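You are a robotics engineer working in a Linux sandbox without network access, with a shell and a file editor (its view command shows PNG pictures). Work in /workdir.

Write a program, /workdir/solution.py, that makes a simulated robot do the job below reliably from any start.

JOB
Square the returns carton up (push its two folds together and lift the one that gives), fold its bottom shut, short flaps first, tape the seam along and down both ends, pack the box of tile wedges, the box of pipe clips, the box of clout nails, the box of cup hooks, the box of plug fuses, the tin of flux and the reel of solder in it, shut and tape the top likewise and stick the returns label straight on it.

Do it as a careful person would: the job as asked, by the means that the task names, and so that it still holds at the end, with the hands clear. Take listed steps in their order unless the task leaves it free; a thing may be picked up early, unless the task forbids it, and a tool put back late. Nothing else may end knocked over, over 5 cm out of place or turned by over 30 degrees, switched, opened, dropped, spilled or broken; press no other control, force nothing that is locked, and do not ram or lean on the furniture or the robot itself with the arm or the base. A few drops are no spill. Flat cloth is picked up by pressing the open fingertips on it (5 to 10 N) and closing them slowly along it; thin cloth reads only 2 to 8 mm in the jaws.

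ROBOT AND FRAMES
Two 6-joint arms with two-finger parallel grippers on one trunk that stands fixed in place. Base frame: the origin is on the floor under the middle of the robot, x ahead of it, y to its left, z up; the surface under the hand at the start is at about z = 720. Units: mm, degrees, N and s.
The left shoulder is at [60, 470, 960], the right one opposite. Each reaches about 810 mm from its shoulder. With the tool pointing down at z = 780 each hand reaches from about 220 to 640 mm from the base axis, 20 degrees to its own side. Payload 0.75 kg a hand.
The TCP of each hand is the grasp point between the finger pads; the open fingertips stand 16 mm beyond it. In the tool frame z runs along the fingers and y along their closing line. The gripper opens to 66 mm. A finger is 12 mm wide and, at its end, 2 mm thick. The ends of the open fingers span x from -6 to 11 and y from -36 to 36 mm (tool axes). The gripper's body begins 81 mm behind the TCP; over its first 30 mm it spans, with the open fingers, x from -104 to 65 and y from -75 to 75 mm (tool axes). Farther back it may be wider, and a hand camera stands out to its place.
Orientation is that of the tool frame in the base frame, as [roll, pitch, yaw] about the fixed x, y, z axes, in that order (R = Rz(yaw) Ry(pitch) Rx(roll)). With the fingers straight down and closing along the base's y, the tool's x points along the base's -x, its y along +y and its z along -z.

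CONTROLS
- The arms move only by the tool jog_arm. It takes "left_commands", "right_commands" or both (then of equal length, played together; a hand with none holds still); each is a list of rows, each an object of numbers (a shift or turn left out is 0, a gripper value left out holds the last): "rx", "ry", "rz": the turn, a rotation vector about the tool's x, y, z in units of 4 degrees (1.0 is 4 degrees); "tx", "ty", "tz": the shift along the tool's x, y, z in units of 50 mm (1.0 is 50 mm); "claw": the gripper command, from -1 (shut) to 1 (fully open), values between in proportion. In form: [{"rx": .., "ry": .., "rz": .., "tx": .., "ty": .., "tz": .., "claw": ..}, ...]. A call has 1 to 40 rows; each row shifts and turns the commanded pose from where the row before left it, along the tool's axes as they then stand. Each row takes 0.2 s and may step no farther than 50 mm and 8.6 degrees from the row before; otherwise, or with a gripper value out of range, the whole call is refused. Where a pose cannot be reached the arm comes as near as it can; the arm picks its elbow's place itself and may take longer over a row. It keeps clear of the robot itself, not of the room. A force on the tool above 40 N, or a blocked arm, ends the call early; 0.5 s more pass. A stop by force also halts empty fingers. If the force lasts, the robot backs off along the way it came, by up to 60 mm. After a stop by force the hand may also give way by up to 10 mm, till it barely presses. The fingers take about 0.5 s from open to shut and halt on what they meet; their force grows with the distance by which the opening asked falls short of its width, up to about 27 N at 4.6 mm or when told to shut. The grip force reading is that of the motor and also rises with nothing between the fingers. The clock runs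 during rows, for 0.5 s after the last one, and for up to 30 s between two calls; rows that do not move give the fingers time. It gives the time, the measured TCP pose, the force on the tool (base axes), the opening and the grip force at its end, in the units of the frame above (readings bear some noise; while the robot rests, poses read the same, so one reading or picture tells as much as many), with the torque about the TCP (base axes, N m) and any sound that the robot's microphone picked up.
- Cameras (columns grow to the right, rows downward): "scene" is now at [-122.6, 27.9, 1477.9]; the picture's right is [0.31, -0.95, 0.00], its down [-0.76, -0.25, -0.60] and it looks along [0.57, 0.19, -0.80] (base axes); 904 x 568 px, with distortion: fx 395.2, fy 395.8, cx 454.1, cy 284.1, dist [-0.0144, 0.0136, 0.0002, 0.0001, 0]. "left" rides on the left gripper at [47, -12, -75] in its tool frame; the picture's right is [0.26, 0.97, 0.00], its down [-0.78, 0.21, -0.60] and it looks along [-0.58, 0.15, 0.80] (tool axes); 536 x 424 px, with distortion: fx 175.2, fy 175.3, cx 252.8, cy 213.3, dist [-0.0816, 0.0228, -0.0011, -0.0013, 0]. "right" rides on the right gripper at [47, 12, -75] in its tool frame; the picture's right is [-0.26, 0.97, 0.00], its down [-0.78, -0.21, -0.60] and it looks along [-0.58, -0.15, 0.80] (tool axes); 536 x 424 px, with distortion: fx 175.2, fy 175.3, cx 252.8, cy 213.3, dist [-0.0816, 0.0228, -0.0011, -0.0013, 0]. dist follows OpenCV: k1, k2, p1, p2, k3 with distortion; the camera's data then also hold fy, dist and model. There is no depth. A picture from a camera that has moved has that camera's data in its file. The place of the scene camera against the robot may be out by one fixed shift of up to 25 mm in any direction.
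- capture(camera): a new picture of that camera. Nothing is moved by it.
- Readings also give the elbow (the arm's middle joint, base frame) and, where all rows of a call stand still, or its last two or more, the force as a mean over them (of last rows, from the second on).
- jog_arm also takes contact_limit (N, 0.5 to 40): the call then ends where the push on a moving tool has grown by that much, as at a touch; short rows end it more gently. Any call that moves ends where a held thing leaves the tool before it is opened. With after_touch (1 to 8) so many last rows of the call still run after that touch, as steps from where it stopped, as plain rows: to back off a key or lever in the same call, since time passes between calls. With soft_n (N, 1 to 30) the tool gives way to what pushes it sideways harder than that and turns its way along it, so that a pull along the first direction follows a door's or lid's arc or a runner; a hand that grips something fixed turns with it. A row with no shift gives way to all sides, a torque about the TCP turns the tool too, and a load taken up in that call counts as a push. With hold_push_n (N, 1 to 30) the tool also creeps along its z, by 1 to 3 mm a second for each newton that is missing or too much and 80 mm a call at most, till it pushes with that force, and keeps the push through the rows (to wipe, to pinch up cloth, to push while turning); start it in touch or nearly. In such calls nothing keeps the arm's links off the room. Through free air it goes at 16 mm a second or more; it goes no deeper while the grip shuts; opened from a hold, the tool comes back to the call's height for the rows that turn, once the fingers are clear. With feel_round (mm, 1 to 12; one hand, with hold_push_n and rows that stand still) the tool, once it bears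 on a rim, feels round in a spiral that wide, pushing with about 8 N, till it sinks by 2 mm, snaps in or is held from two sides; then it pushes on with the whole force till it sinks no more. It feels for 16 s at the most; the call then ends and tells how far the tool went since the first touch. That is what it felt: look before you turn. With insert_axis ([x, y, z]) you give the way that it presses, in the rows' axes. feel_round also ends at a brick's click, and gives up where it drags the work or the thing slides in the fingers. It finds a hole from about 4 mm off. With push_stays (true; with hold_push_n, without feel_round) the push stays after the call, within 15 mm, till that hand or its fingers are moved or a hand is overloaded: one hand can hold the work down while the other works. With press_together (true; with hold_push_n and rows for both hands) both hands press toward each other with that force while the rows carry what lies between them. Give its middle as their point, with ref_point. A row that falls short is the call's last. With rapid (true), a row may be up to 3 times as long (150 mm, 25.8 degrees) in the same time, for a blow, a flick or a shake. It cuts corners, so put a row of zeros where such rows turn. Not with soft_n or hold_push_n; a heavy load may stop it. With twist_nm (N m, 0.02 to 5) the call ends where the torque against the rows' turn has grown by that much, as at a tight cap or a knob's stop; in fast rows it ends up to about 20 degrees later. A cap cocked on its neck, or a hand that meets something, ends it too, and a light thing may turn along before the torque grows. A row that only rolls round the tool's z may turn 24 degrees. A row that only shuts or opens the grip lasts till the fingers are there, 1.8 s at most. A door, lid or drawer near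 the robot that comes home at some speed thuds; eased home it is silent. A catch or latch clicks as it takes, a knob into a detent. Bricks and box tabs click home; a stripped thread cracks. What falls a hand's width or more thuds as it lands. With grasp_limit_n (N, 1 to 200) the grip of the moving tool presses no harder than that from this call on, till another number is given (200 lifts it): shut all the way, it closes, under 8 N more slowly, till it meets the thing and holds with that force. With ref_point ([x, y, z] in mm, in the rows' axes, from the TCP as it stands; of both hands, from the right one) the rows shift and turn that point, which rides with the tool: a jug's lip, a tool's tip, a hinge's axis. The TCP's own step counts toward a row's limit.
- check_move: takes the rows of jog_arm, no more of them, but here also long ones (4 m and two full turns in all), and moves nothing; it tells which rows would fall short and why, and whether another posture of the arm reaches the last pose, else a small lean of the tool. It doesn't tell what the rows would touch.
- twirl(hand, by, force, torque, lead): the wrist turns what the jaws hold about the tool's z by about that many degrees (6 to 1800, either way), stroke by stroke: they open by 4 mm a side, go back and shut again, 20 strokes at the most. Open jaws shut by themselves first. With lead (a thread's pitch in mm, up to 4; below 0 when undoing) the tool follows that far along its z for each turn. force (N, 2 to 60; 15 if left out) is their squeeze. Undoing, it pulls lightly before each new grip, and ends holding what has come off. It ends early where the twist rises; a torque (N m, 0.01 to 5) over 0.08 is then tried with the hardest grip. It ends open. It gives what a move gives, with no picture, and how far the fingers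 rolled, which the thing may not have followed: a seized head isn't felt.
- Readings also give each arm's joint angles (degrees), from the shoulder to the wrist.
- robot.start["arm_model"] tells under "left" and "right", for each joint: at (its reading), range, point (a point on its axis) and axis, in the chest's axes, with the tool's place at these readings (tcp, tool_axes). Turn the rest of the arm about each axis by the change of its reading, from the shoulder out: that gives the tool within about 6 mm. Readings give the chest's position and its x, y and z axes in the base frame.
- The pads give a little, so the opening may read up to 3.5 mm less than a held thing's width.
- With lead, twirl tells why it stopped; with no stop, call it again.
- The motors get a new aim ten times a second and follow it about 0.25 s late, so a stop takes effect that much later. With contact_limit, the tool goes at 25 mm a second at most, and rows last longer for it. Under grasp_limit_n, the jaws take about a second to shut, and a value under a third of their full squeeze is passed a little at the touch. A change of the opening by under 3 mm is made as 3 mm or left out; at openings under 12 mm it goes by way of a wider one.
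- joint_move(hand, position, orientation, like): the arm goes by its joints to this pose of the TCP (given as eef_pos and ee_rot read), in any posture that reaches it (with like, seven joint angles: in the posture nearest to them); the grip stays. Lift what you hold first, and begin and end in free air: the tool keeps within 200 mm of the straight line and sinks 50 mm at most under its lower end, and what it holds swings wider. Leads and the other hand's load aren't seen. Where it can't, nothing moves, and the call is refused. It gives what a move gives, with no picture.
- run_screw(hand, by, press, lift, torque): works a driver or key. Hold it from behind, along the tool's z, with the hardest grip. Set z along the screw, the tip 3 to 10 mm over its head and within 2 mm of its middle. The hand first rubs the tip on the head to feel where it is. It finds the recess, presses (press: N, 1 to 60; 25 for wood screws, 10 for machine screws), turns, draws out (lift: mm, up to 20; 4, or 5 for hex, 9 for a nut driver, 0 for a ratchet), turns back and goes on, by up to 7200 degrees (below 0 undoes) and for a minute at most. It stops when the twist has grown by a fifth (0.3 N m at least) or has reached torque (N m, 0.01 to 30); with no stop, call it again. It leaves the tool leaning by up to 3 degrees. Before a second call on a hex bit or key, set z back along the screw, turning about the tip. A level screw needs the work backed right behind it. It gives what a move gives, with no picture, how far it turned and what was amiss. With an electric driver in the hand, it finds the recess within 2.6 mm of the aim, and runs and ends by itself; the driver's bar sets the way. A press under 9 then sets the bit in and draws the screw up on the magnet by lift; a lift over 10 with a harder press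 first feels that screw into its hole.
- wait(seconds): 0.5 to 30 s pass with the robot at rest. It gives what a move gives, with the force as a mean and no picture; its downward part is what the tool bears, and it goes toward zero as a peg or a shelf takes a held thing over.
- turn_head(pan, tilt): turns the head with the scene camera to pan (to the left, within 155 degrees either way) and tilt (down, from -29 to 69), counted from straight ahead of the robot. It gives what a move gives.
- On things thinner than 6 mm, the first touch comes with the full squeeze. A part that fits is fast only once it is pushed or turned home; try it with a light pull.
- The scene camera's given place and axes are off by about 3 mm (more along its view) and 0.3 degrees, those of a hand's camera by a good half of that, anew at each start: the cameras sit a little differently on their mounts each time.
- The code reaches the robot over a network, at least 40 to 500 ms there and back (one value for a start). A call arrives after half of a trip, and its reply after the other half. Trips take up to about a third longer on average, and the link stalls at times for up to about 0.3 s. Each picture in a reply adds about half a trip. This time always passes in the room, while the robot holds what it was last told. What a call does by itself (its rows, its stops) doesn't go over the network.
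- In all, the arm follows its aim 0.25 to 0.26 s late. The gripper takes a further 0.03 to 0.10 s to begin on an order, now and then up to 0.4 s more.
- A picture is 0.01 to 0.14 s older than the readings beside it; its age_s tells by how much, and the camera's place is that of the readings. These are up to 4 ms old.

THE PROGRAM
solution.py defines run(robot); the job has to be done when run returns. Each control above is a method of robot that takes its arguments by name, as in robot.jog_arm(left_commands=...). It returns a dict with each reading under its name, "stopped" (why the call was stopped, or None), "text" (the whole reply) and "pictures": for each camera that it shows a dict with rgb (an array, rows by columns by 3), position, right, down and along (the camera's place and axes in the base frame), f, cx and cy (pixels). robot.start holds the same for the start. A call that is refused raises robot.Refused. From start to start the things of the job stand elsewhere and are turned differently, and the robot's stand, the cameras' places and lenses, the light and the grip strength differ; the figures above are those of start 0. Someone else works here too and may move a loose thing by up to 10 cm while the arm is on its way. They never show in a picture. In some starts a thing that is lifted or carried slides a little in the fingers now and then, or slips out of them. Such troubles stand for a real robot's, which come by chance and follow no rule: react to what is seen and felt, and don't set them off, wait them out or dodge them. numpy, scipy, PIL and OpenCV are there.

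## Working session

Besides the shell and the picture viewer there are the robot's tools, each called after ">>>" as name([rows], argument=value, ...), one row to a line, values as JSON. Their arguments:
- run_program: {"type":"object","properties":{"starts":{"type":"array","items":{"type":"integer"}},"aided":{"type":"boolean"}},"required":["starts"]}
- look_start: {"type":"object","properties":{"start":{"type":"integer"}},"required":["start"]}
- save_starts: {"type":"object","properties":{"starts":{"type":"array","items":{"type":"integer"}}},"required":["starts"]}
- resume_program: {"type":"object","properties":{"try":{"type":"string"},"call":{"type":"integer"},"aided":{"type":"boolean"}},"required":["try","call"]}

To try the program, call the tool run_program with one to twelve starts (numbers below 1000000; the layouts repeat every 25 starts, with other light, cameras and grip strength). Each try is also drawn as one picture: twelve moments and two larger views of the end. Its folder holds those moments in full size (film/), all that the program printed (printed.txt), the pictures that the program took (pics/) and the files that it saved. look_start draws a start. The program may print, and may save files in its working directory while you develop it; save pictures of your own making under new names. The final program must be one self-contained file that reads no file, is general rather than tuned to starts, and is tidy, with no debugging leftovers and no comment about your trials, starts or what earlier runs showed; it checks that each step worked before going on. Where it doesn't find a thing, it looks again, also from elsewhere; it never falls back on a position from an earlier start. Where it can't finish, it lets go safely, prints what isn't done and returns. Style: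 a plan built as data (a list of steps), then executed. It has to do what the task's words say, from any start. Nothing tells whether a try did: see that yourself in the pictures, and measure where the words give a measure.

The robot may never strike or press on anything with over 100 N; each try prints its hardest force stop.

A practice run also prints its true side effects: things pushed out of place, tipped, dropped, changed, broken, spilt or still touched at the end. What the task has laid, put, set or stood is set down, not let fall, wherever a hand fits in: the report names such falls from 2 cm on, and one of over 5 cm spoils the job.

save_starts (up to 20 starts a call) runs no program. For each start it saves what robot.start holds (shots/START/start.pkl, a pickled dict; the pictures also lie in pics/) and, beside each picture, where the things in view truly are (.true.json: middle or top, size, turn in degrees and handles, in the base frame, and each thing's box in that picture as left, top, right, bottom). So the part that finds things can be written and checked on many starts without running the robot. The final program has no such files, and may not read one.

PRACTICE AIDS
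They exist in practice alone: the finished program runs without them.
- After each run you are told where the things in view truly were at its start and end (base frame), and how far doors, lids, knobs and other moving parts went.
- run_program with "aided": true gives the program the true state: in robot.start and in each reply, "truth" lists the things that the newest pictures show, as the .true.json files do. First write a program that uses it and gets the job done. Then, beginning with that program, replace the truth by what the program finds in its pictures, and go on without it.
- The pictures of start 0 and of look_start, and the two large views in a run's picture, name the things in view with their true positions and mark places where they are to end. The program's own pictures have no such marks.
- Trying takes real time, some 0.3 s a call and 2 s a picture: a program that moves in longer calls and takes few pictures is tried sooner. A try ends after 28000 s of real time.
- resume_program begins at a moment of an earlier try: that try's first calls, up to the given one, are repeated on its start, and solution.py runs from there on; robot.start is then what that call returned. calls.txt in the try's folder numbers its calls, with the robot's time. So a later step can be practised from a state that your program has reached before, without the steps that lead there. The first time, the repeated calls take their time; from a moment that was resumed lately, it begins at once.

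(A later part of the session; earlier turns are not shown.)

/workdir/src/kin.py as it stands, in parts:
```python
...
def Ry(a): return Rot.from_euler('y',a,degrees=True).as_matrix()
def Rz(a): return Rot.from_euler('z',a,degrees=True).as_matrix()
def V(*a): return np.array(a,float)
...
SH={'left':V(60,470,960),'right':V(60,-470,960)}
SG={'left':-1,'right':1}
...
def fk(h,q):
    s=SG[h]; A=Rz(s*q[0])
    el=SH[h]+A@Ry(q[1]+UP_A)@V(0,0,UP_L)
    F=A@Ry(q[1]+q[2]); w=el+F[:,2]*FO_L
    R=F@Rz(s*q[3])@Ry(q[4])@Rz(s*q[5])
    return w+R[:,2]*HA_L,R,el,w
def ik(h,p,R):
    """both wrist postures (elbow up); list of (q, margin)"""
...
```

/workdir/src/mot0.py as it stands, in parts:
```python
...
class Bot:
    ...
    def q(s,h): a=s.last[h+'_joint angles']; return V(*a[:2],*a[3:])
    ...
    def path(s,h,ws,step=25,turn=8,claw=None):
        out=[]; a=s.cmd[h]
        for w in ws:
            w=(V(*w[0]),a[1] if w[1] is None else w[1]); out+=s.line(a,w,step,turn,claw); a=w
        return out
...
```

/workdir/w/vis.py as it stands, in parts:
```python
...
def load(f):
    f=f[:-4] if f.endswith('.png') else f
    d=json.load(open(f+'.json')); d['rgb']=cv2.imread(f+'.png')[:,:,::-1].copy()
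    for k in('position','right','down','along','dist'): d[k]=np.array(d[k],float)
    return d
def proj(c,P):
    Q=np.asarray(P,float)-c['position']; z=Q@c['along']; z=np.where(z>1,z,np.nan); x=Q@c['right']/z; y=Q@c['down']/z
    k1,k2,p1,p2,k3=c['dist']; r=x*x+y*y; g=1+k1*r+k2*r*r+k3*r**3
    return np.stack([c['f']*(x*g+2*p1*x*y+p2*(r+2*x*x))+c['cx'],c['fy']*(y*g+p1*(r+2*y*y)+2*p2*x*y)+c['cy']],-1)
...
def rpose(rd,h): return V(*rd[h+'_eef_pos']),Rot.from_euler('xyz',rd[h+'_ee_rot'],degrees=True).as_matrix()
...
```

View /workdir/w/m.jpg

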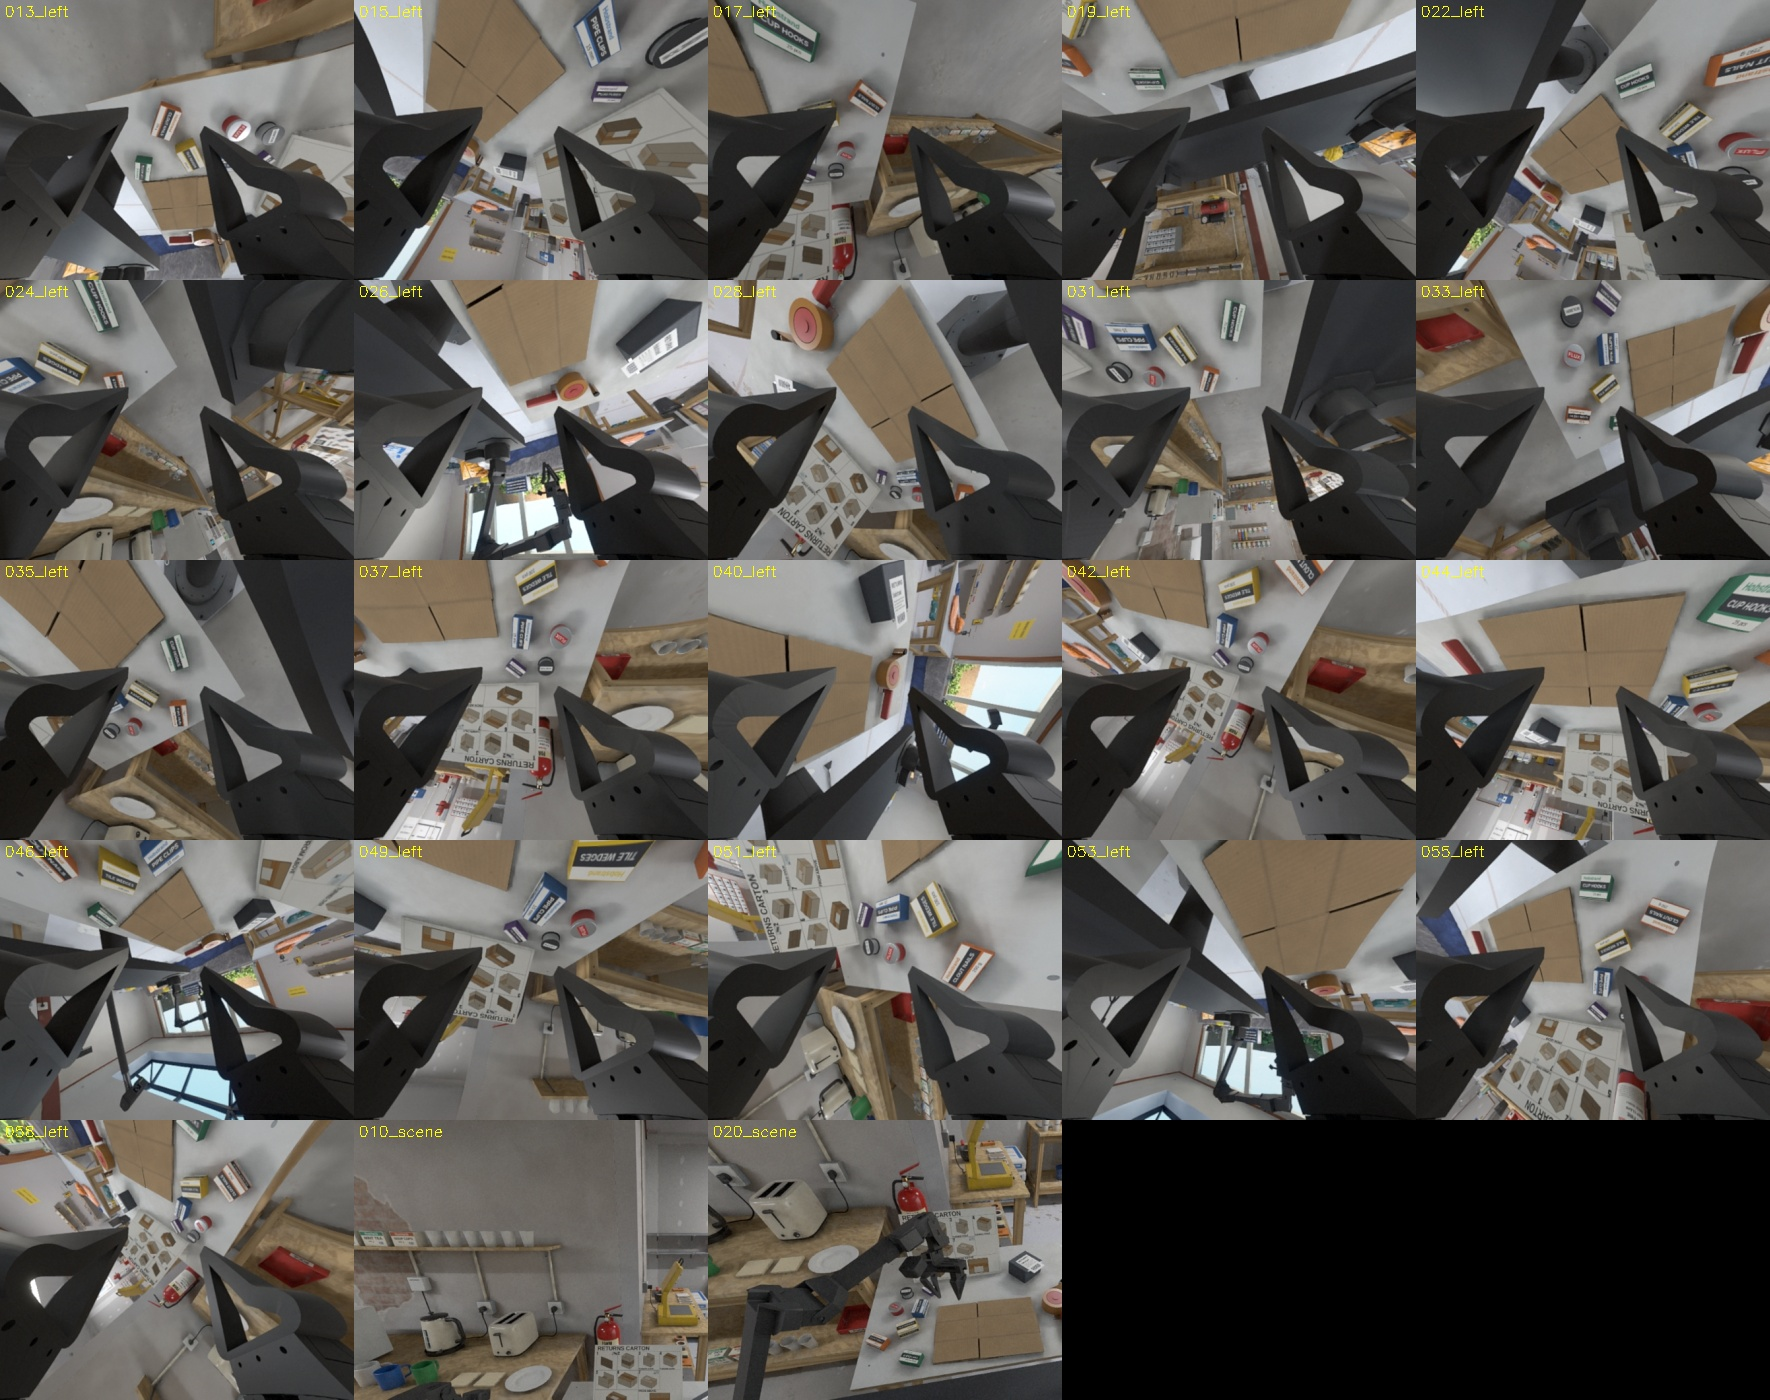

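```bash
cd /workdir; cat > w/feat.py <<'E'
exec(open('/workdir/w/vis.py').read())
import sys,os,itertools
def loadrun(d):
    out=[]
    for f in sorted(glob.glob(d+'/c*_*.pkl')):
        x=pickle.load(open(f,'rb')); c=x['pic']
        for k in('position','right','down','along','dist'): c[k]=np.array(c[k],float)
        c['cam']=f[:-4].split('_')[-1]; c['read']=x['read']; c['truth']=x['truth']; c['n']=int(os.path.basename(f)[1:4]); out.append(c)
    return out
def fingermask(cs):
    m=np.percentile(np.array([c['rgb'].max(2) for c in cs]),85,axis=0); m=(m<np.percentile(m,60)*0.72).astype(np.uint8)
    return cv2.dilate(m,np.ones((9,9),np.uint8))==0
sift=cv2.SIFT_create(contrastThreshold=0.012)
def views(c,mask):
    g=cv2.cvtColor(c['rgb'],cv2.COLOR_RGB2GRAY); g=(255*(g/255.)**0.7).astype(np.uint8); out={}
    s=1.5; xs=np.arange(800,150,-1/s); ys=np.arange(550,-700,-1/s); X,Y=np.meshgrid(xs,ys,indexing='ij')
    Ps={'tab':np.stack([X,Y,X*0+745],-1)}
    a=np.linspace(-1.15,1.15,640); A,B=np.meshgrid(a,a); O=V(400,0,950)
    Ps['+x']=V(780,0,860)+A[...,None]*V(0,-400,0)+B[...,None]*V(0,0,-400)
    for n,d in(('fx',V(1,0,0)),('fy',V(0,1,0)),('f-y',V(0,-1,0)),('f-x',V(-1,0,0))):
        Ps[n]=c['position']+1000*(d+A[...,None]*np.cross(d,(0,0,1))+B[...,None]*V(0,0,-1))
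    for n,P in Ps.items():
        Q=P-c['position']; cosang=Q@c['along']/np.linalg.norm(Q,axis=-1)
        uv=np.nan_to_num(proj(c,P),nan=-9); uv[cosang<0.38]=-9; uv=uv.astype(np.float32)
        m=cv2.erode(cv2.remap(mask.astype(np.uint8),uv[...,0],uv[...,1],cv2.INTER_NEAREST),np.ones((7,7),np.uint8))
        if m.mean()<0.02: continue
        im=cv2.remap(g,uv[...,0],uv[...,1],cv2.INTER_CUBIC)
        k=sift.detect(im,m); k=sorted({(round(x.pt[0],1),round(x.pt[1],1)):x for x in k if 3<x.size<30}.values(),key=lambda x:-x.response)[:700]
        if len(k)<5: continue
        for x in k: x.angle=0
        k,D=sift.compute(im,k); pt=np.array([x.pt for x in k],np.float32)
        W=cv2.remap(Q.astype(np.float32),pt[:,:1],pt[:,1:],cv2.INTER_LINEAR)[:,0].astype(float); W/=np.linalg.norm(W,axis=1)[:,None]
        D=np.sqrt(D/D.sum(1)[:,None]); out[n]=(W,D)
    return out
if __name__=='__main__':
    d=sys.argv[1]; C=loadrun(d); C=[c for c in C if c['cam']!='scene' or c['n']<=10]
    M={h:fingermask([c for c in C if c['cam']==h]) for h in SH}; M['scene']=np.ones((568,904),bool)
    F=[views(c,M[c['cam']]) for c in C]; out=[]
    for i,j in itertools.combinations(range(len(C)),2):
        A=[];B=[]
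        for n in F[i]:
            if n not in F[j]: continue
            (a,da),(b,db)=F[i][n],F[j][n]; S=da@db.T; o=np.argsort(-S,1)[:,:2]; r=np.arange(len(a)); d1=np.sqrt(np.maximum(2-2*S[r,o[:,0]],0)); d2=np.sqrt(2-2*S[r,o[:,1]])
            ok=(d1<0.8*d2)&(S.argmax(0)[o[:,0]]==r)&(d1<0.45); A+=list(a[ok]); B+=list(b[o[ok,0]])
        if len(A)>=8: out.append((i,j,np.array(A),np.array(B)))
    for c in C: del c['rgb']
    pickle.dump((C,out),open(d+'/matches.pk','wb')); print(len(out),sum(len(o[2]) for o in out))
E
(time python3 w/feat.py runs/018_start7) 2>&1 | grep -v "^$\|user\|sys" & python3 w/feat.py runs/018_start12; wait
```

```text
1308 72232
1270 67648
real	3m1.237s
```

```bash
cd /workdir; cat > w/ba.py <<'E'
exec(open('/workdir/w/vis.py').read())
import sys
d=sys.argv[1]; C,M=pickle.load(open(d+'/matches.pk','rb'))
I=np.concatenate([[m[0]]*len(m[2]) for m in M]); J=np.concatenate([[m[1]]*len(m[2]) for m in M]); A=np.vstack([m[2] for m in M]); B=np.vstack([m[3] for m in M])
P0=np.array([c['position'] for c in C]); N=len(C); sc=np.array([c['cam']=='scene' for c in C])
keep=~(sc[I]&sc[J]); I,J,A,B=I[keep],J[keep],A[keep],B[keep]
R=Rot.identity(N); T=P0.copy()
def resid(R,T):
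    a=R[I].apply(A); b=R[J].apply(B); t=T[J]-T[I]; ta=np.cross(t,a); tb=np.cross(t,b); n=np.sqrt((ta**2).sum(1)+(tb**2).sum(1)); ab=np.cross(a,b)
    e=(ab*t).sum(1)/n
    da=np.cross(a,np.cross(b,t))/n[:,None]; db=np.cross(b,np.cross(t,a))/n[:,None]
    dn=(np.cross(a,ta)+np.cross(b,tb))/n[:,None]; dt=ab/n[:,None]-dn*(e/n)[:,None]
    return e,da,db,dt
import scipy.sparse as sp
for s in [4,3,2,1.5,1,.7,.5,.4,.3,.25,.2,.2,.15,.15,.15,.15,.15]:
    e,da,db,dt=resid(R,T); s=np.radians(s); w=1/(1+(e/s)**2)**2/s**2*0.3
    Jv=np.hstack([-dt,da,dt,db]); col=np.hstack([I[:,None]*6+np.arange(6),J[:,None]*6+np.arange(6)])
    Jm=sp.csr_matrix((Jv.ravel(),col.ravel(),np.arange(0,Jv.size+1,12)),shape=(len(e),6*N))
    H=(Jm.T@sp.diags(w)@Jm).toarray(); g=Jm.T@(w*e)
    x=np.hstack([T-P0,R.as_rotvec()]).ravel(); pr=np.array([[1/20**2]*3+[1/np.radians(.15 if k else 4)**2]*3 for k in sc]).ravel()
    dx=-np.linalg.solve(H+np.diag(pr),g+pr*x).reshape(N,6); T=T+dx[:,:3]; R=Rot.from_rotvec(dx[:,3:])*R
cov=np.sqrt(np.diag(np.linalg.inv(H+np.diag(pr)))).reshape(N,6)
print('inl',(np.abs(e)<np.radians(.3)).mean(),'rms',np.degrees(np.sqrt(np.mean(e[np.abs(e)<np.radians(.3)]**2))))
out=[]
for i,c in enumerate(C):
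    ni=((np.abs(e)<np.radians(.3))&((I==i)|(J==i))).sum(); r=R[i].as_rotvec(degrees=True)
    if sc[i]: print('scene',(T[i]-P0[i]).round(1),r.round(2),ni); continue
    h=c['cam']; p,Rt=rpose(c['read'],h); q=np.delete(c['read'][h+'_joint angles'],2); p2=T[i]+R[i].apply(p-P0[i])
    out.append(dict(h=h,q=q,p=p,R=Rt,dp=p2-p,dr=r,n=ni))
    if len(sys.argv)>2: print(h[0],q.round().astype(int),'dp',(p2-p).round().astype(int),'dr',r.round(1),'tool',(Rt.T@r).round(1),ni)
pickle.dump(out,open(d+'/ba.pk','wb'))
E
python3 w/ba.py runs/018_start7 v;python3 w/ba.py runs/018_start12
```

```text
inl 0.7377589825319931 rms 0.08847180657553776
scene [-14.1  -3.5 -10.5] [0.03 0.03 0.02] 2859
scene [-14.2  -3.2 -12. ] [-0.1   0.04  0.01] 2813
scene [-12.8  -3.6 -10.2] [ 0.07 -0.03  0.04] 3063
scene [-12.1  -3.5 -10.3] [-0.01  0.09  0.09] 3297
l [   9   10  111   -6   58 -105] dp [3 4 3] dr [ 2.9  1.5 -5.2] tool [2.2 2.  5.4] 728
l [ 31  39  51  16  83 -37] dp [1 3 0] dr [ 3.3 -0.7 -4.2] tool [-0.9  3.3  4.1] 1500
l [ 30   8 110 -14  68  29] dp [2 4 6] dr [ 3.6  1.2 -4.5] tool [-3.3  0.5  4.8] 1097
l [  48   40   43   17  107 -160] dp [5 1 3] dr [ 1.7 -0.7 -3.9] tool [ 2.8 -1.1  3.1] 609
l [ 38   9 104  18  74 -31] dp [0 6 1] dr [ 2.2 -0.5 -5.4] tool [-1.2  3.3  4.6] 1723
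l [ 25   2 104  -4  91  67] dp [1 4 7] dr [ 2.5  1.6 -4.2] tool [-3.1 -1.6  3.7] 779
l [ 56  34  52  12  75 -74] dp [4 4 1] dr [ 2.7 -2.3 -3.8] tool [1.1 2.5 4.4] 719
l [59 45 40  4 74 91] dp [0 2 2] dr [ 3.2 -1.9 -3.5] tool [-1.9 -1.8  4.4] 2988
l [ 41   8  92 -10  90 106] dp [3 2 7] dr [ 3.1  0.8 -3.7] tool [-1.3 -2.8  3.8] 1233
l [  3  13  91  19  66 142] dp [0 0 0] dr [ 2.9  0.8 -5. ] tool [ 0.3 -3.1  5. ] 1120
l [ 33  -3 120  11  56  60] dp [-2  3  1] dr [ 2.9  0.1 -5.4] tool [-3.  -0.5  5.3] 1412
l [24 22 71  2 74  3] dp [0 4 2] dr [ 4.1  0.5 -3.9] tool [-2.7  2.1  4.5] 2073
l [  43   34   79 -132  -25    4] dp [ 8 -6  5] dr [ 1.6 -5.5 -2.4] tool [0.1 1.8 6. ] 638
l [  4  -4 116  32  46 -26] dp [-5 -1 -3] dr [ 3.8  0.3 -5.4] tool [-0.7  3.1  5.8] 2091
l [60 24 84 -2 57 35] dp [1 3 2] dr [ 3.4 -1.6 -4.5] tool [-2.6  0.6  5.2] 2807
l [   1   42   48   42  105 -142] dp [ 1  2 -3] dr [ 1.9 -0.8 -4.1] tool [ 3.6 -0.   3. ] 814
l [ 44  18 104 -46  37  75] dp [ 2 -1  4] dr [ 5.  -0.9 -3.2] tool [-1.9 -0.9  5.7] 1527
l [ 11  -4 139 -84 -18 153] dp [ 2  0 -2] dr [ 5.2 -1.6 -3.6] tool [-1.7 -0.5  6.3] 1582
l [  38   22   90   28   73 -107] dp [1 4 0] dr [ 1.6 -1.1 -5.4] tool [2.8 1.8 4.7] 516
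l [ 14  25  79  24  89 -19] dp [-1  5  1] dr [ 2.2  0.2 -5.1] tool [-2.1  3.4  3.9] 2333
l [-27 -16 133  55  71 -59] dp [-8 -3 -4] dr [ 2.7 -0.2 -5.6] tool [0.3 4.1 4.7] 1536
l [ 25  17 140 -39 -64 -80] dp [-4 -7 -8] dr [ 3.7 -2.5 -3.2] tool [ 1.7 -2.8  4.4] 656
l [ 47  33  74 -35  69 111] dp [ 3 -2  7] dr [ 4.4  0.3 -2.9] tool [-0.8 -2.5  4.5] 1067
l [26 40 61 65 57 18] dp [-7 -5 -6] dr [ 2.8 -2.9 -4.7] tool [-3.1  2.1  4.9] 1772
l [  17   -4  126 -160  -39   -1] dp [12 -2  4] dr [ 2.5 -3.8 -4.6] tool [1.1 2.  6.1] 1364
l [ 46  11 117 -81 -32 132] dp [ 1 -3 -5] dr [ 2.9 -4.8 -2.5] tool [-2.2  0.5  5.7] 2074
r [  13   18   85   18   65 -142] dp [-2 -5 -2] dr [-3.3  0.6 -0.2] tool [-3.1  1.3 -0.1] 1076
r [  4 -11 122   7  74 -37] dp [ 0 -5  1] dr [-3.6  0.7  0. ] tool [2.4 2.8 0.4] 2087
r [ 52  12 109 -18  57  31] dp [6 0 2] dr [-2.4 -2.4  0.4] tool [ 3.2 -0.9 -0.7] 3209
r [  55   44   55   16   91 -132] dp [ 1 -6 -4] dr [-3.8 -2.4 -0.6] tool [-3.6  2.1  1.7] 413
r [  6  17  90  28  56 -51] dp [-1  0 -3] dr [-2.7  1.2  0.3] tool [ 0.9  2.8 -0.6] 2189
r [ 58  25  90 -12  67  48] dp [7 0 1] dr [-2.5 -2.8  0.1] tool [ 3.1 -2.1 -0.2] 2720
r [  62   38   49  -12   77 -137] dp [ 2 -3 -1] dr [-2.1 -2.6 -1.5] tool [-3.1  1.8  0.3] 1436
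r [ 40  16 108 -29  61  68] dp [ 9 -1  5] dr [-2.5 -2.3  0.7] tool [ 1.8 -3.  -0.5] 1266
r [ 56  15  96 -20  65  10] dp [4 1 3] dr [-2.3 -2.7 -0.1] tool [ 3.6  0.3 -0.4] 3446
r [ 58  15  99 164 -58  13] dp [ 7 -1  2] dr [-1.3 -2.9  0.4] tool [-3.   0.8 -0.7] 696
r [26 29 84 -5 52 83] dp [ 6 -3  1] dr [-3.  -0.7  0.1] tool [ 1.1 -2.7 -0.9] 1141
r [ 19  34  82  24  77 -34] dp [ 1 -3 -3] dr [-4.   0.4  0.6] tool [2.5 3.  0.8] 1679
r [ 25  38  63  -4 102 -86] dp [ 2 -3  3] dr [-4.5 -1.3 -0.5] tool [-0.5  4.1  2.1] 623
r [ 16   0 127 -48  28  14] dp [5 3 4] dr [-2.  -0.7  0.9] tool [ 1.5 -0.  -1.8] 1914
r [ 32   0 114  20  48  24] dp [ 2 -3 -2] dr [-3.  -0.3  0.5] tool [ 2.9 -0.1 -1. ] 2647
r [ 28  33  53  13  75 -89] dp [ 0 -2 -2] dr [-3.3 -0.3 -1.2] tool [-0.9  3.4  0.5] 1594
r [ 36  29  89  54  38 -59] dp [-6  3 -6] dr [-2.7  0.1  1.5] tool [ 0.1  2.8 -1.3] 1788
r [32 10 90 12 84 62] dp [ 6 -5 -1] dr [-4.  -0.9 -0.5] tool [ 2.8 -2.9  1. ] 1157
r [  52   14   98   13   38 -136] dp [-4 -4 -5] dr [-2.6 -1.3  0.4] tool [-2.4  0.8 -1.5] 1036
r [ 11 -16 146  62  26 -89] dp [-5  3 -2] dr [-1.5  1.   2. ] tool [-1.2  1.7 -1.6] 2510
r [ 36  47  56  82  49 -49] dp [-8  7 -9] dr [-2.9  0.2  1.7] tool [ 0.9  3.2 -0.4] 1230
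r [  42    8  106   16   53 -164] dp [ 0 -7 -3] dr [-3.4 -0.9  0.4] tool [-3.4 -0.3 -0.8] 648
r [ 48  36  57   9 104  59] dp [ 7 -2 -3] dr [-4.  -2.4 -0.8] tool [ 3.  -2.9  2.4] 1779
r [ -7  38  83  55 100 -93] dp [-5 -1 -3] dr [-3.3  2.6  2.3] tool [-1.6  3.8  2.4] 583
r [ 61   4 122 -56  42 -93] dp [2 1 3] dr [-1.  -2.6  1. ] tool [-0.6  2.4 -1.6] 2591
r [ 28   0 124  11  22 -43] dp [-3  2 -1] dr [-2.2  0.   1.2] tool [ 0.1  1.5 -2. ] 3260
inl 0.7367313606333044 rms 0.08928824514345932
scene [  1.4  -9.6 -12.1] [-0.08  0.01 -0.  ] 3100
scene [  1.6  -9.8 -12.4] [ 0.01 -0.12 -0.01] 2831
scene [  1.2 -10.  -12.9] [ 0.    0.08 -0.01] 3494
scene [  1.3  -9.1 -12.2] [ 0.09 -0.01 -0.09] 3382
```

```bash
cd /workdir; cat > w/jfit.py <<'E'
exec(open('/workdir/w/vis.py').read())
import sys
np.set_printoptions(linewidth=200,suppress=True,precision=2)
def axes(h,q):
    s=SG[h]; A=Rz(s*q[0]); p,R,el,w=fk(h,q); F=A@Ry(q[1]+q[2])
    ax=np.array([s*V(0,0,1),A[:,1],A[:,1],s*F[:,2],(F@Rz(s*q[3]))[:,1],s*R[:,2]]); o=np.array([SH[h],SH[h],el,w,w,w])
    ms=[(0.8,(SH[h]+el)/2,2),(0.45,el+F[:,2]*120,3),(0.35,w-F[:,2]*40,4),(0.8,w+R[:,2]*85+R[:,0]*-8,6)]
    tau=np.array([sum(np.cross(c-o[i],(0,0,-9.81*m))@ax[i] for m,c,k in ms if k>i)/1000 for i in range(6)])
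    return ax,o,p,R,tau
for d in sys.argv[1:]:
  D=pickle.load(open(d+'/ba.pk','rb'))
  for h in SH:
    for model in('off','off+flex','off+flex+bl','off+flex+tool','off+flex+bl+tool'):
      X=[];Y=[]
      for r in D:
        if r['h']!=h or r['n']<300: continue
        ax,o,p,R,tau=axes(h,r['q']); Jm=np.vstack([np.cross(ax,p-o).T*np.pi/180,ax.T*5])
        cols=[Jm,np.vstack([np.eye(3),np.zeros((3,3))])]
        if 'flex' in model: cols.append((Jm*tau)[:,1:5])
        if 'bl' in model: cols.append((Jm*np.tanh(tau/0.05))[:,3:5])
        if 'tool' in model: cols.append(np.vstack([R,np.zeros((3,3))])); cols.append(np.vstack([np.zeros((3,2)),5*R[:,:2]]))
        X.append(np.hstack(cols)); Y.append(np.r_[r['dp'],5*r['dr']])
      X=np.vstack(X);Y=np.concatenate(Y); x=np.linalg.solve(X.T@X+1e-3*np.eye(X.shape[1]),X.T@Y); e=(Y-X@x).reshape(-1,6)
      print(h[0],model.ljust(17),'rms %.1f mm %.2f deg'%(np.sqrt((e[:,:3]**2).mean()),np.sqrt((e[:,3:]**2).mean())/5),x[:6],x[6:9],x[9:])
E
python3 w/jfit.py runs/018_start7 runs/018_start12
```

```text
l off               rms 1.7 mm 0.23 deg [ 0.76  0.27 -0.35 -2.65  1.99 -3.11] [ 4.13 -1.55  3.27] []
l off+flex          rms 1.4 mm 0.22 deg [ 0.75  0.83 -0.41 -2.51  1.99 -3.14] [ 3.82 -1.37  4.  ] [-0.06 -0.02  1.17 -0.09]
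l off+flex+bl       rms 1.4 mm 0.21 deg [ 0.74  0.81 -0.14 -2.51  2.02 -3.14] [ 3.79 -1.37  4.01] [-0.06 -0.1   1.29 -0.85 -0.04  0.18]
l off+flex+tool     rms 0.8 mm 0.13 deg [ 0.81  0.61 -0.01 -2.58  2.   -3.07] [ 4.65 -1.77  1.78] [-0.03 -0.14  0.36 -0.35  1.87  0.76 -2.22 -0.24  0.18]
l off+flex+bl+tool  rms 0.8 mm 0.13 deg [ 0.81  0.61  0.08 -2.58  2.01 -3.08] [ 4.62 -1.77  1.83] [-0.03 -0.16  0.47 -0.61 -0.03  0.06  1.89  0.74 -2.19 -0.24  0.18]
r off               rms 1.9 mm 0.16 deg [ 0.93  0.29  0.09 -3.67  0.51  2.2 ] [2.63 0.76 3.12] []
r off+flex          rms 1.9 mm 0.16 deg [ 0.93  0.49  0.01 -3.71  0.5   2.2 ] [2.23 0.57 3.34] [-0.01 -0.   -0.36  0.09]
r off+flex+bl       rms 1.9 mm 0.16 deg [ 0.93  0.47  0.04 -3.71  0.5   2.2 ] [2.2  0.6  3.32] [-0.01 -0.01 -0.76 -0.04  0.1   0.03]
r off+flex+tool     rms 1.1 mm 0.14 deg [ 0.86  0.58  0.4  -3.73  0.56  2.16] [1.5  0.2  2.12] [-0.   -0.17 -0.28  0.1  -2.31  1.69 -1.44  0.01 -0.03]
r off+flex+bl+tool  rms 1.1 mm 0.14 deg [ 0.85  0.57  0.4  -3.73  0.56  2.15] [1.49 0.25 2.12] [-0.   -0.17 -0.62  0.29  0.09 -0.05 -2.31  1.69 -1.45  0.01 -0.03]
l off               rms 0.9 mm 0.10 deg [-0.63  0.07 -0.19  1.01  1.11  0.11] [-2.44  0.05 -0.1 ] []
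l off+flex          rms 0.8 mm 0.10 deg [-0.63 -0.02 -0.51  1.02  1.12  0.12] [-2.22 -0.02 -0.24] [ 0.01  0.11  0.04 -0.22]
l off+flex+bl       rms 0.8 mm 0.10 deg [-0.63 -0.03 -0.39  1.02  1.13  0.11] [-2.24 -0.03 -0.23] [ 0.01  0.07  0.14 -0.56 -0.03  0.08]
l off+flex+tool     rms 0.4 mm 0.05 deg [-0.62 -0.02 -0.15  1.04  1.09  0.12] [-2.26  0.22  0.77] [ 0.01 -0.01  0.   -0.12  0.97  0.96  0.82 -0.15 -0.04]
l off+flex+bl+tool  rms 0.4 mm 0.05 deg [-0.62 -0.02 -0.11  1.04  1.09  0.12] [-2.27  0.22  0.78] [ 0.01 -0.02  0.   -0.24 -0.    0.03  0.98  0.95  0.83 -0.14 -0.04]
r off               rms 1.1 mm 0.15 deg [-0.06 -0.21  0.1   1.31  1.08 -2.01] [ 3.28 -1.57 -0.05] []
r off+flex          rms 1.1 mm 0.15 deg [-0.05 -0.23  0.15  1.31  1.08 -2.01] [ 3.27 -1.58 -0.06] [ 0.   -0.02 -0.04  0.19]
r off+flex+bl       rms 1.1 mm 0.15 deg [-0.05 -0.22  0.15  1.31  1.08 -2.01] [ 3.27 -1.6  -0.06] [ 0.   -0.02  0.11  0.09 -0.04  0.02]
r off+flex+tool     rms 0.8 mm 0.13 deg [-0.02 -0.41  0.52  1.29  1.23 -1.96] [ 4.37 -0.84 -3.76] [ 0.01 -0.11 -0.31 -0.11  0.15  0.11 -3.32  0.04 -0.02]
r off+flex+bl+tool  rms 0.8 mm 0.13 deg [-0.02 -0.41  0.52  1.29  1.22 -1.96] [ 4.37 -0.85 -3.75] [ 0.01 -0.11 -0.21 -0.21 -0.03  0.02  0.16  0.11 -3.31  0.04 -0.02]
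```

```bash
cd /workdir
cat > w/trail.py <<'E'
exec(open('/workdir/w/vis.py').read())
import sys
np.set_printoptions(linewidth=200,suppress=True,precision=2)
def recs(d):
    f=open(d+'/rec.pk','rb')
    while True:
        try: yield pickle.load(f)
        except EOFError: return
if __name__=='__main__':
  for d in sys.argv[1:]:
    prev={}
    for r in recs(d):
        for h in SH:
            q=np.delete(r['read'][h+'_joint angles'],2); s=ik(h,*r['cmd'][h])
            if not s: continue
            qc=min(s,key=lambda a:np.abs(a[0]-q).sum())[0]
            if h in prev and np.abs(qc-prev[h]).max()>0.3: print(r['n'],h[0],q.round().astype(int),'mv',(qc-prev[h]).round().astype(int),'e',(q-qc).round(1),np.round(r['read'][h+'_contact_force']))
            prev[h]=qc
E
python3 w/trail.py runs/016_start7 | sed -n 5,22p; python3 w/trail.py runs/018_start7 | sed -n 1,14p;  python3 w/trail.py runs/018_start12 | sed -n 1,14p
```

```text
7 l [34 29 95 91 51 62] mv [-13 -17 -18 -65 -20 144] e [ 0.1 -0.   0.2  0.1 -0.4 -0.2] [-4.  2.  0.]
7 r [  8  16 114  80  71  51] mv [  0 -24 -24 -38 -18 141] e [ 0.2 -1.4  0.6  0.6 -0.6 -0.2] [-3. -1.  1.]
9 l [ 34  40  96 100  52  47] mv [  0  11   1  10   1 -16] e [-0.1 -0.2  0.  -0.4 -0.4  0.3] [-2.  2.  2.]
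9 r [  8  30 115  85  69  36] mv [  0  13   1   5  -2 -15] e [-0.3 -1.3 -0.1  0.1  0.1 -0.1] [ 0. -0.  1.]
11 l [ 30  39 101  99  55  44] mv [-4 -3  6 -1  3 -3] e [ 0.3  1.5 -0.4  0.3 -0.6  0.1] [ 3. -2. -4.]
11 r [  2  30 116  81  72  35] mv [-6  0  1 -5  3 -1] e [ 0.1 -0.8 -0.3  0.5 -0.1 -0. ] [1. 1. 1.]
13 l [ 46  29  66  14  72 133] mv [ 16  -9 -36 -85  16  90] e [-0.3  0.   0.4  0.1 -0.1 -0.4] [-4.  4. -0.]
13 r [ 25   4 100  20  68 108] mv [ 23 -25 -16 -61  -5  73] e [-0.2 -1.1  0.4 -0.2  0.2  0.2] [-2. -2. -2.]
15 l [ 52  46  45  13  74 140] mv [  6  17 -20  -2   1   6] e [-0.3  0.6 -1.  -0.1  0.8 -0.1] [-2.  3.  1.]
15 r [ 35  15  96  18  58 117] mv [ 10  10  -4   0 -10   8] e [ 0.  -1.1 -0.2 -0.9  0.1  0.9] [ 0. -1.  2.]
17 l [ 47  32  62  14  73 135] mv [ -5 -15  17   1   0  -5] e [ 0.1  1.9 -0.8 -0.3  0.5  0.1] [ 5. -6.  0.]
17 r [ 26   6  98  19  67 110] mv [ -9 -10   3   0   9  -6] e [ 0.1  0.1 -0.3 -0.6 -0.2  0.7] [4. 2. 0.]
19 l [ 52  46  45  13  74 140] mv [  5  15 -17  -1   0   5] e [-0.3  0.  -0.3 -0.1  0.4 -0. ] [-0. -0.  2.]
19 r [ 35  15  96  18  58 117] mv [ 9 10 -3  0 -9  6] e [-0.1 -1.1 -0.2 -0.9  0.1  0.8] [0. 0. 2.]
21 l [ 47  32  61  14  73 135] mv [ -5 -15  17   1   0  -5] e [-0.   2.1 -1.1 -0.3  0.6  0.1] [ 4. -6.  0.]
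21 r [ 26   7  98  19  67 110] mv [ -9 -10   3   0   9  -6] e [ 0.2  0.3 -0.6 -0.6 -0.1  0.8] [4. 3. 0.]
23 l [ 52  46  44  13  74 140] mv [  5  15 -17  -1   0   5] e [-0.2  0.6 -1.3 -0.1  0.9  0.1] [-0. -1.  1.]
23 r [ 35  15  96  18  58 117] mv [ 9 10 -3  0 -9  6] e [-0.1 -1.  -0.4 -0.9  0.2  0.9] [0. 0. 2.]
2 r [  5 -20 123   0  78   5] mv [-47 -37  47   0 -12 -47] e [ 0.3  1.  -0.2  0.   0.3  0.1] [3. 0. 1.]
12 l [   9   10  111   -6   58 -105] mv [   5   31  -12   -6  -21 -109] e [-0.2  0.3  0.6  0.3  0.3 -0. ] [-3.  1.  1.]
14 l [ 31  39  51  16  83 -37] mv [ 21  29 -60  22  26  68] e [ 0.1  0.4  1.  -0.5 -0.4 -0.2] [-4.  4. -2.]
16 l [ 30   8 110 -14  68  29] mv [ -1 -33  60 -31 -16  65] e [ 0.2  1.5 -0.3  0.3  0.2 -0.2] [ 3. -3. -0.]
18 l [  48   40   43   17  107 -160] mv [  18   34  -68   32   40 -189] e [-0.1  0.5  0.6 -0.4 -0.   0.1] [-4.  6. -2.]
21 l [ 38   9 104  18  74 -31] mv [-10 -33  61   1 -33 128] e [ 0.2  1.6 -0.3 -0.4  0.2 -0.1] [ 2. -3. -1.]
23 l [ 25   2 104  -4  91  67] mv [-12  -7   0 -23  17  98] e [ 0.2  1.2  0.1  0.2 -0.4 -0.2] [ 2. -1.  0.]
25 l [ 56  34  52  12  75 -74] mv [  31   33  -52   17  -16 -141] e [-0.   0.4  1.  -0.3  0.1 -0. ] [-4.  5. -1.]
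27 l [59 45 40  4 74 91] mv [  3  11 -13  -9  -1 166] e [-0.2  0.4  1.   0.2 -0.1 -0.2] [-4.  5. -2.]
30 l [ 41   8  92 -10  90 106] mv [-18 -38  53 -13  16  15] e [ 0.1  1.6 -0.3  0.4 -0.1 -0.3] [ 2. -2.  0.]
32 l [  3  13  91  19  66 142] mv [-38   6  -2  29 -24  36] e [ 0.1  0.5  0.5 -0.4  0.5 -0.4] [-4. -0. -0.]
34 l [ 33  -3 120  11  56  60] mv [ 31 -16  29  -8 -10 -83] e [-0.2  1.4 -0.1  0.1  0.2  0.2] [ 4. -1. -1.]
36 l [24 22 71  2 74  3] mv [ -9  25 -49  -9  19 -57] e [ 0.1  0.5  0.7  0.1 -0.1  0.2] [-4.  1. -2.]
39 l [  43   34   79 -132  -25    4] mv [  19   12    9 -133 -100    1] e [-0.1  0.5 -0.  -0.4 -0.   0.4] [-1.  1.  0.]
2 r [  5 -20 123   0  78   5] mv [-51 -53  64   0 -13 -50] e [ 0.1  0.9 -0.2  0.1  0.3  0. ] [4. 1. 1.]
12 l [  10   10  112   -6   58 -105] mv [   5   31  -12   -6  -21 -109] e [-0.1  0.   0.9  0.2 -0.1 -0. ] [-2.  0.  1.]
14 l [ 31  40  51  16  83 -37] mv [ 21  29 -60  22  26  68] e [-0.   0.7  0.3 -0.5  0.1 -0.1] [-6.  3. -2.]
16 l [ 30   7 110 -14  67  28] mv [ -1 -33  60 -31 -16  65] e [ 0.   1.4 -0.   0.3 -0.1 -0.4] [ 3. -2. -1.]
18 l [  48   40   43   17  107 -160] mv [  18   34  -68   32   40 -189] e [-0.1  0.5  0.6 -0.5 -0.1 -0. ] [-4.  4. -2.]
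21 l [ 38   9 104  19  74 -32] mv [-10 -33  61   1 -33 128] e [ 0.   1.8 -0.3 -0.2  0.3 -0.5] [ 4. -3. -1.]
23 l [ 25   2 104  -4  91  67] mv [-12  -7   0 -23  17  98] e [ 0.1  1.4  0.3  0.3 -0.3 -0.3] [ 2. -2. -1.]
25 l [ 56  34  52  12  75 -74] mv [  31   33  -52   17  -16 -141] e [ 0.1  0.3  1.  -0.2  0.2 -0. ] [-3.  5. -2.]
27 l [59 45 40  4 74 91] mv [  3  11 -13  -9  -1 166] e [-0.1  0.3  1.   0.1 -0.3 -0.5] [-3.  4. -1.]
30 l [ 41   8  92 -10  89 106] mv [-18 -38  53 -13  16  15] e [ 0.1  1.4 -0.   0.3 -0.3 -0.3] [ 3. -2.  1.]
32 l [  2  13  91  19  66 142] mv [-38   6  -2  29 -24  36] e [-0.1  0.5  0.6 -0.3  0.4 -0.3] [-4.  1. -1.]
34 l [ 33  -3 120  11  56  60] mv [ 31 -16  29  -8 -10 -83] e [-0.1  1.4 -0.1  0.1  0.3  0.3] [ 3. -2.  0.]
36 l [24 22 71  2 74  3] mv [ -9  25 -49  -9  19 -57] e [ 0.1  0.4  0.8  0.3 -0.1  0.2] [-5.  1. -2.]
39 l [  43   34   79 -132  -25    4] mv [  19   12    9 -133 -100    1] e [-0.1  0.5  0.1  0.   0.4 -0.1] [-0. -0.  2.]
```

```bash
cd /workdir; cat > w/kp.py <<'E'
exec(open('/workdir/w/trail.py').read().split("if __name__")[0])
exec(open('/workdir/w/jfit.py').read().split("for d in sys.argv")[0])
D=[]
for d in ['runs/018_start7','runs/018_start12','runs/008_start7','runs/009_start7','runs/010_start7']:
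    prev={}; sg={h:np.zeros(6) for h in SH}
    for r in recs(d):
        if r['read']['stopped'] or any('out of reach' in k for k in r['read']): break
        for h in SH:
            q=np.delete(r['read'][h+'_joint angles'],2); s=ik(h,*r['cmd'][h])
            if not s: continue
            qc=min(s,key=lambda a:np.abs(a[0]-q).sum())[0]
            if h in prev and np.abs(qc-prev[h]).max()>0.3:
                ax,o,p,R,tau=axes(h,q); t=np.cross(ax,p-o)@r['read'][h+'_contact_force']/1000+ax@r['read'][h+'_torque']
                D.append((q-qc,t,tau,qc-prev[h],'018' in d,q))
            prev[h]=qc
E,T,G,MV,FREE,Q=map(np.array,zip(*D)); print(len(E))
for i in range(6):
    X=np.c_[np.radians(E[:,i]),G[:,i]]; x=np.linalg.lstsq(X,T[:,i],rcond=None)[0]; k=FREE&(np.abs(MV[:,i])>5)
    X2=np.c_[G[k,i],-np.sign(MV[k,i]),-np.sign(MV[k,i])*np.abs(G[k,i])]; y=np.linalg.lstsq(X2,E[k,i],rcond=1e-3)[0]
    print(i,'kp,grav',x,'res',np.std(T[:,i]-X@x).round(2),'range',np.ptp(T[:,i]).round(1),'| e=',y,'res',np.std(E[k,i]-X2@y).round(2),'G',G[:,i].min().round(1),G[:,i].max().round(1))
E
python3 w/kp.py
```

```text
125
0 kp,grav [6.94 0.  ] res 0.39 range 2.7 | e= [0.   0.11 0.  ] res 0.1 G 0.0 0.0
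1 kp,grav [8.09 0.01] res 0.46 range 2.4 | e= [0.17 0.19 0.09] res 0.12 G 2.8 9.2
2 kp,grav [120.53  -0.14] res 0.59 range 3.7 | e= [0.08 0.02 0.11] res 0.2 G 2.0 4.1
3 kp,grav [ 4.49 -0.01] res 0.13 range 0.7 | e= [ 1.03  0.2  -0.13] res 0.21 G -0.5 0.4
4 kp,grav [-11.94   0.1 ] res 0.75 range 2.6 | e= [ 0.36  0.23 -0.22] res 0.17 G -0.4 0.6
5 kp,grav [ 0.07 -0.25] res 0.03 range 0.2 | e= [ 5.36  0.24 -2.07] res 0.22 G -0.1 0.1
```

```bash
cd /workdir; cat >> w/vis.py <<'E'
CAL7={'left':(V(.81,.61,0,-2.58,2.0,-3.07),V(1.5,-1,0)),'right':(V(.86,.58,.4,-3.73,.56,2.16),V(-1.5,1,0)),'scene':V(-16.5,-2.5,-12.6)}
def tpose(rd,h,cal=CAL7):
    p,R=fk(h,np.delete(rd[h+'_joint angles'],2)+cal[h][0])[:2]; return p+cal[h][1],R
def fixcam(d,cam,cal=CAL7):
    c=dict(d['pic'])
    for k in('position','right','down','along','dist'): c[k]=np.array(c[k],float)
    if cam=='scene': c['position']=c['position']+cal['scene']; return c
    p,R=rpose(d['read'],cam); P,Q=tpose(d['read'],cam,cal); A=Q@R.T; c['position']=P+A@(c['position']-p)
    for k in('right','down','along'): c[k]=A@c[k]
    return c
def getc(run,n,cal=CAL7):
    d=run if isinstance(run,str) else sorted(glob.glob(f'/workdir/runs/{int(run):03d}_*'))[-1]
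    f=glob.glob(f'{d}/c{n:03d}_*.pkl')[0]; x=pickle.load(open(f,'rb')); c=fixcam(x,f[:-4].split('_')[-1],cal); c['read']=x['read']; c['truth']=x['truth']; return c
class Draw:
    def __init__(s,c,k=2,g=0.7): s.c=c; s.k=k; s.im=(255*(cv2.resize(c['rgb'][:,:,::-1],None,fx=k,fy=k,interpolation=cv2.INTER_CUBIC)/255.)**g).astype(np.uint8)
    def pts(s,P,col=(0,255,0),r=1):
        P=np.atleast_2d(P); Q=P-s.c['position']; P=P[Q@s.c['along']>0.35*np.linalg.norm(Q,axis=1)]
        for u in (proj(s.c,P)+.5)*s.k-.5:
            if np.isfinite(u).all() and np.abs(u).max()<1e4: cv2.circle(s.im,(int(round(u[0])),int(round(u[1]))),r,col,-1)
    def seg(s,a,b,col=(0,255,0),d=4): a=V(*a);b=V(*b); s.pts(np.linspace(a,b,int(np.linalg.norm(a-b)/d)+2),col,0 if s.k<2 else 1)
    def box(s,c,R,size,col=(0,255,0),d=4):
        import itertools
        K=np.array(list(itertools.product((-.5,.5),repeat=3)))
        for i in range(8):
            for j in range(i):
                if np.abs(K[i]-K[j]).sum()==1: s.seg(c+R@(K[i]*size),c+R@(K[j]*size),col,d)
    def truth(s):
        for t in s.c['truth']:
            if len(t.get('size',[]))==3 and 'gun' not in t['name'] and not t.get('tilt'): s.box(V(*t['centre']),Rz(t['yaw']),V(*t['size']),d=8)
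def tile(ims,cols,f='/workdir/w/m.jpg'):
    H=max(i.shape[0] for i in ims); W=max(i.shape[1] for i in ims); ims=[cv2.copyMakeBorder(i,0,H-i.shape[0],0,W-i.shape[1],0) for i in ims]
    while len(ims)%cols: ims.append(ims[0]*0)
    cv2.imwrite(f,np.vstack([np.hstack(ims[i:i+cols]) for i in range(0,len(ims),cols)]))
E
cat > /tmp/a.py <<'E'
exec(open('/workdir/w/vis.py').read())
ims=[]
for n,k,cr in((4,1,None),(19,1.6,None),(44,1.6,None),(26,1.6,None)):
    c=getc('/workdir/runs/018_start7',n); D=Draw(c,k); D.truth()
    D.seg((165,-600,834),(165,600,834),(0,0,255),10); D.seg((165,-600,790),(165,600,790),(255,0,255),10); ims.append(D.im)
tile(ims,2)
E
python3 /tmp/a.py
```

```text
(no output)
```

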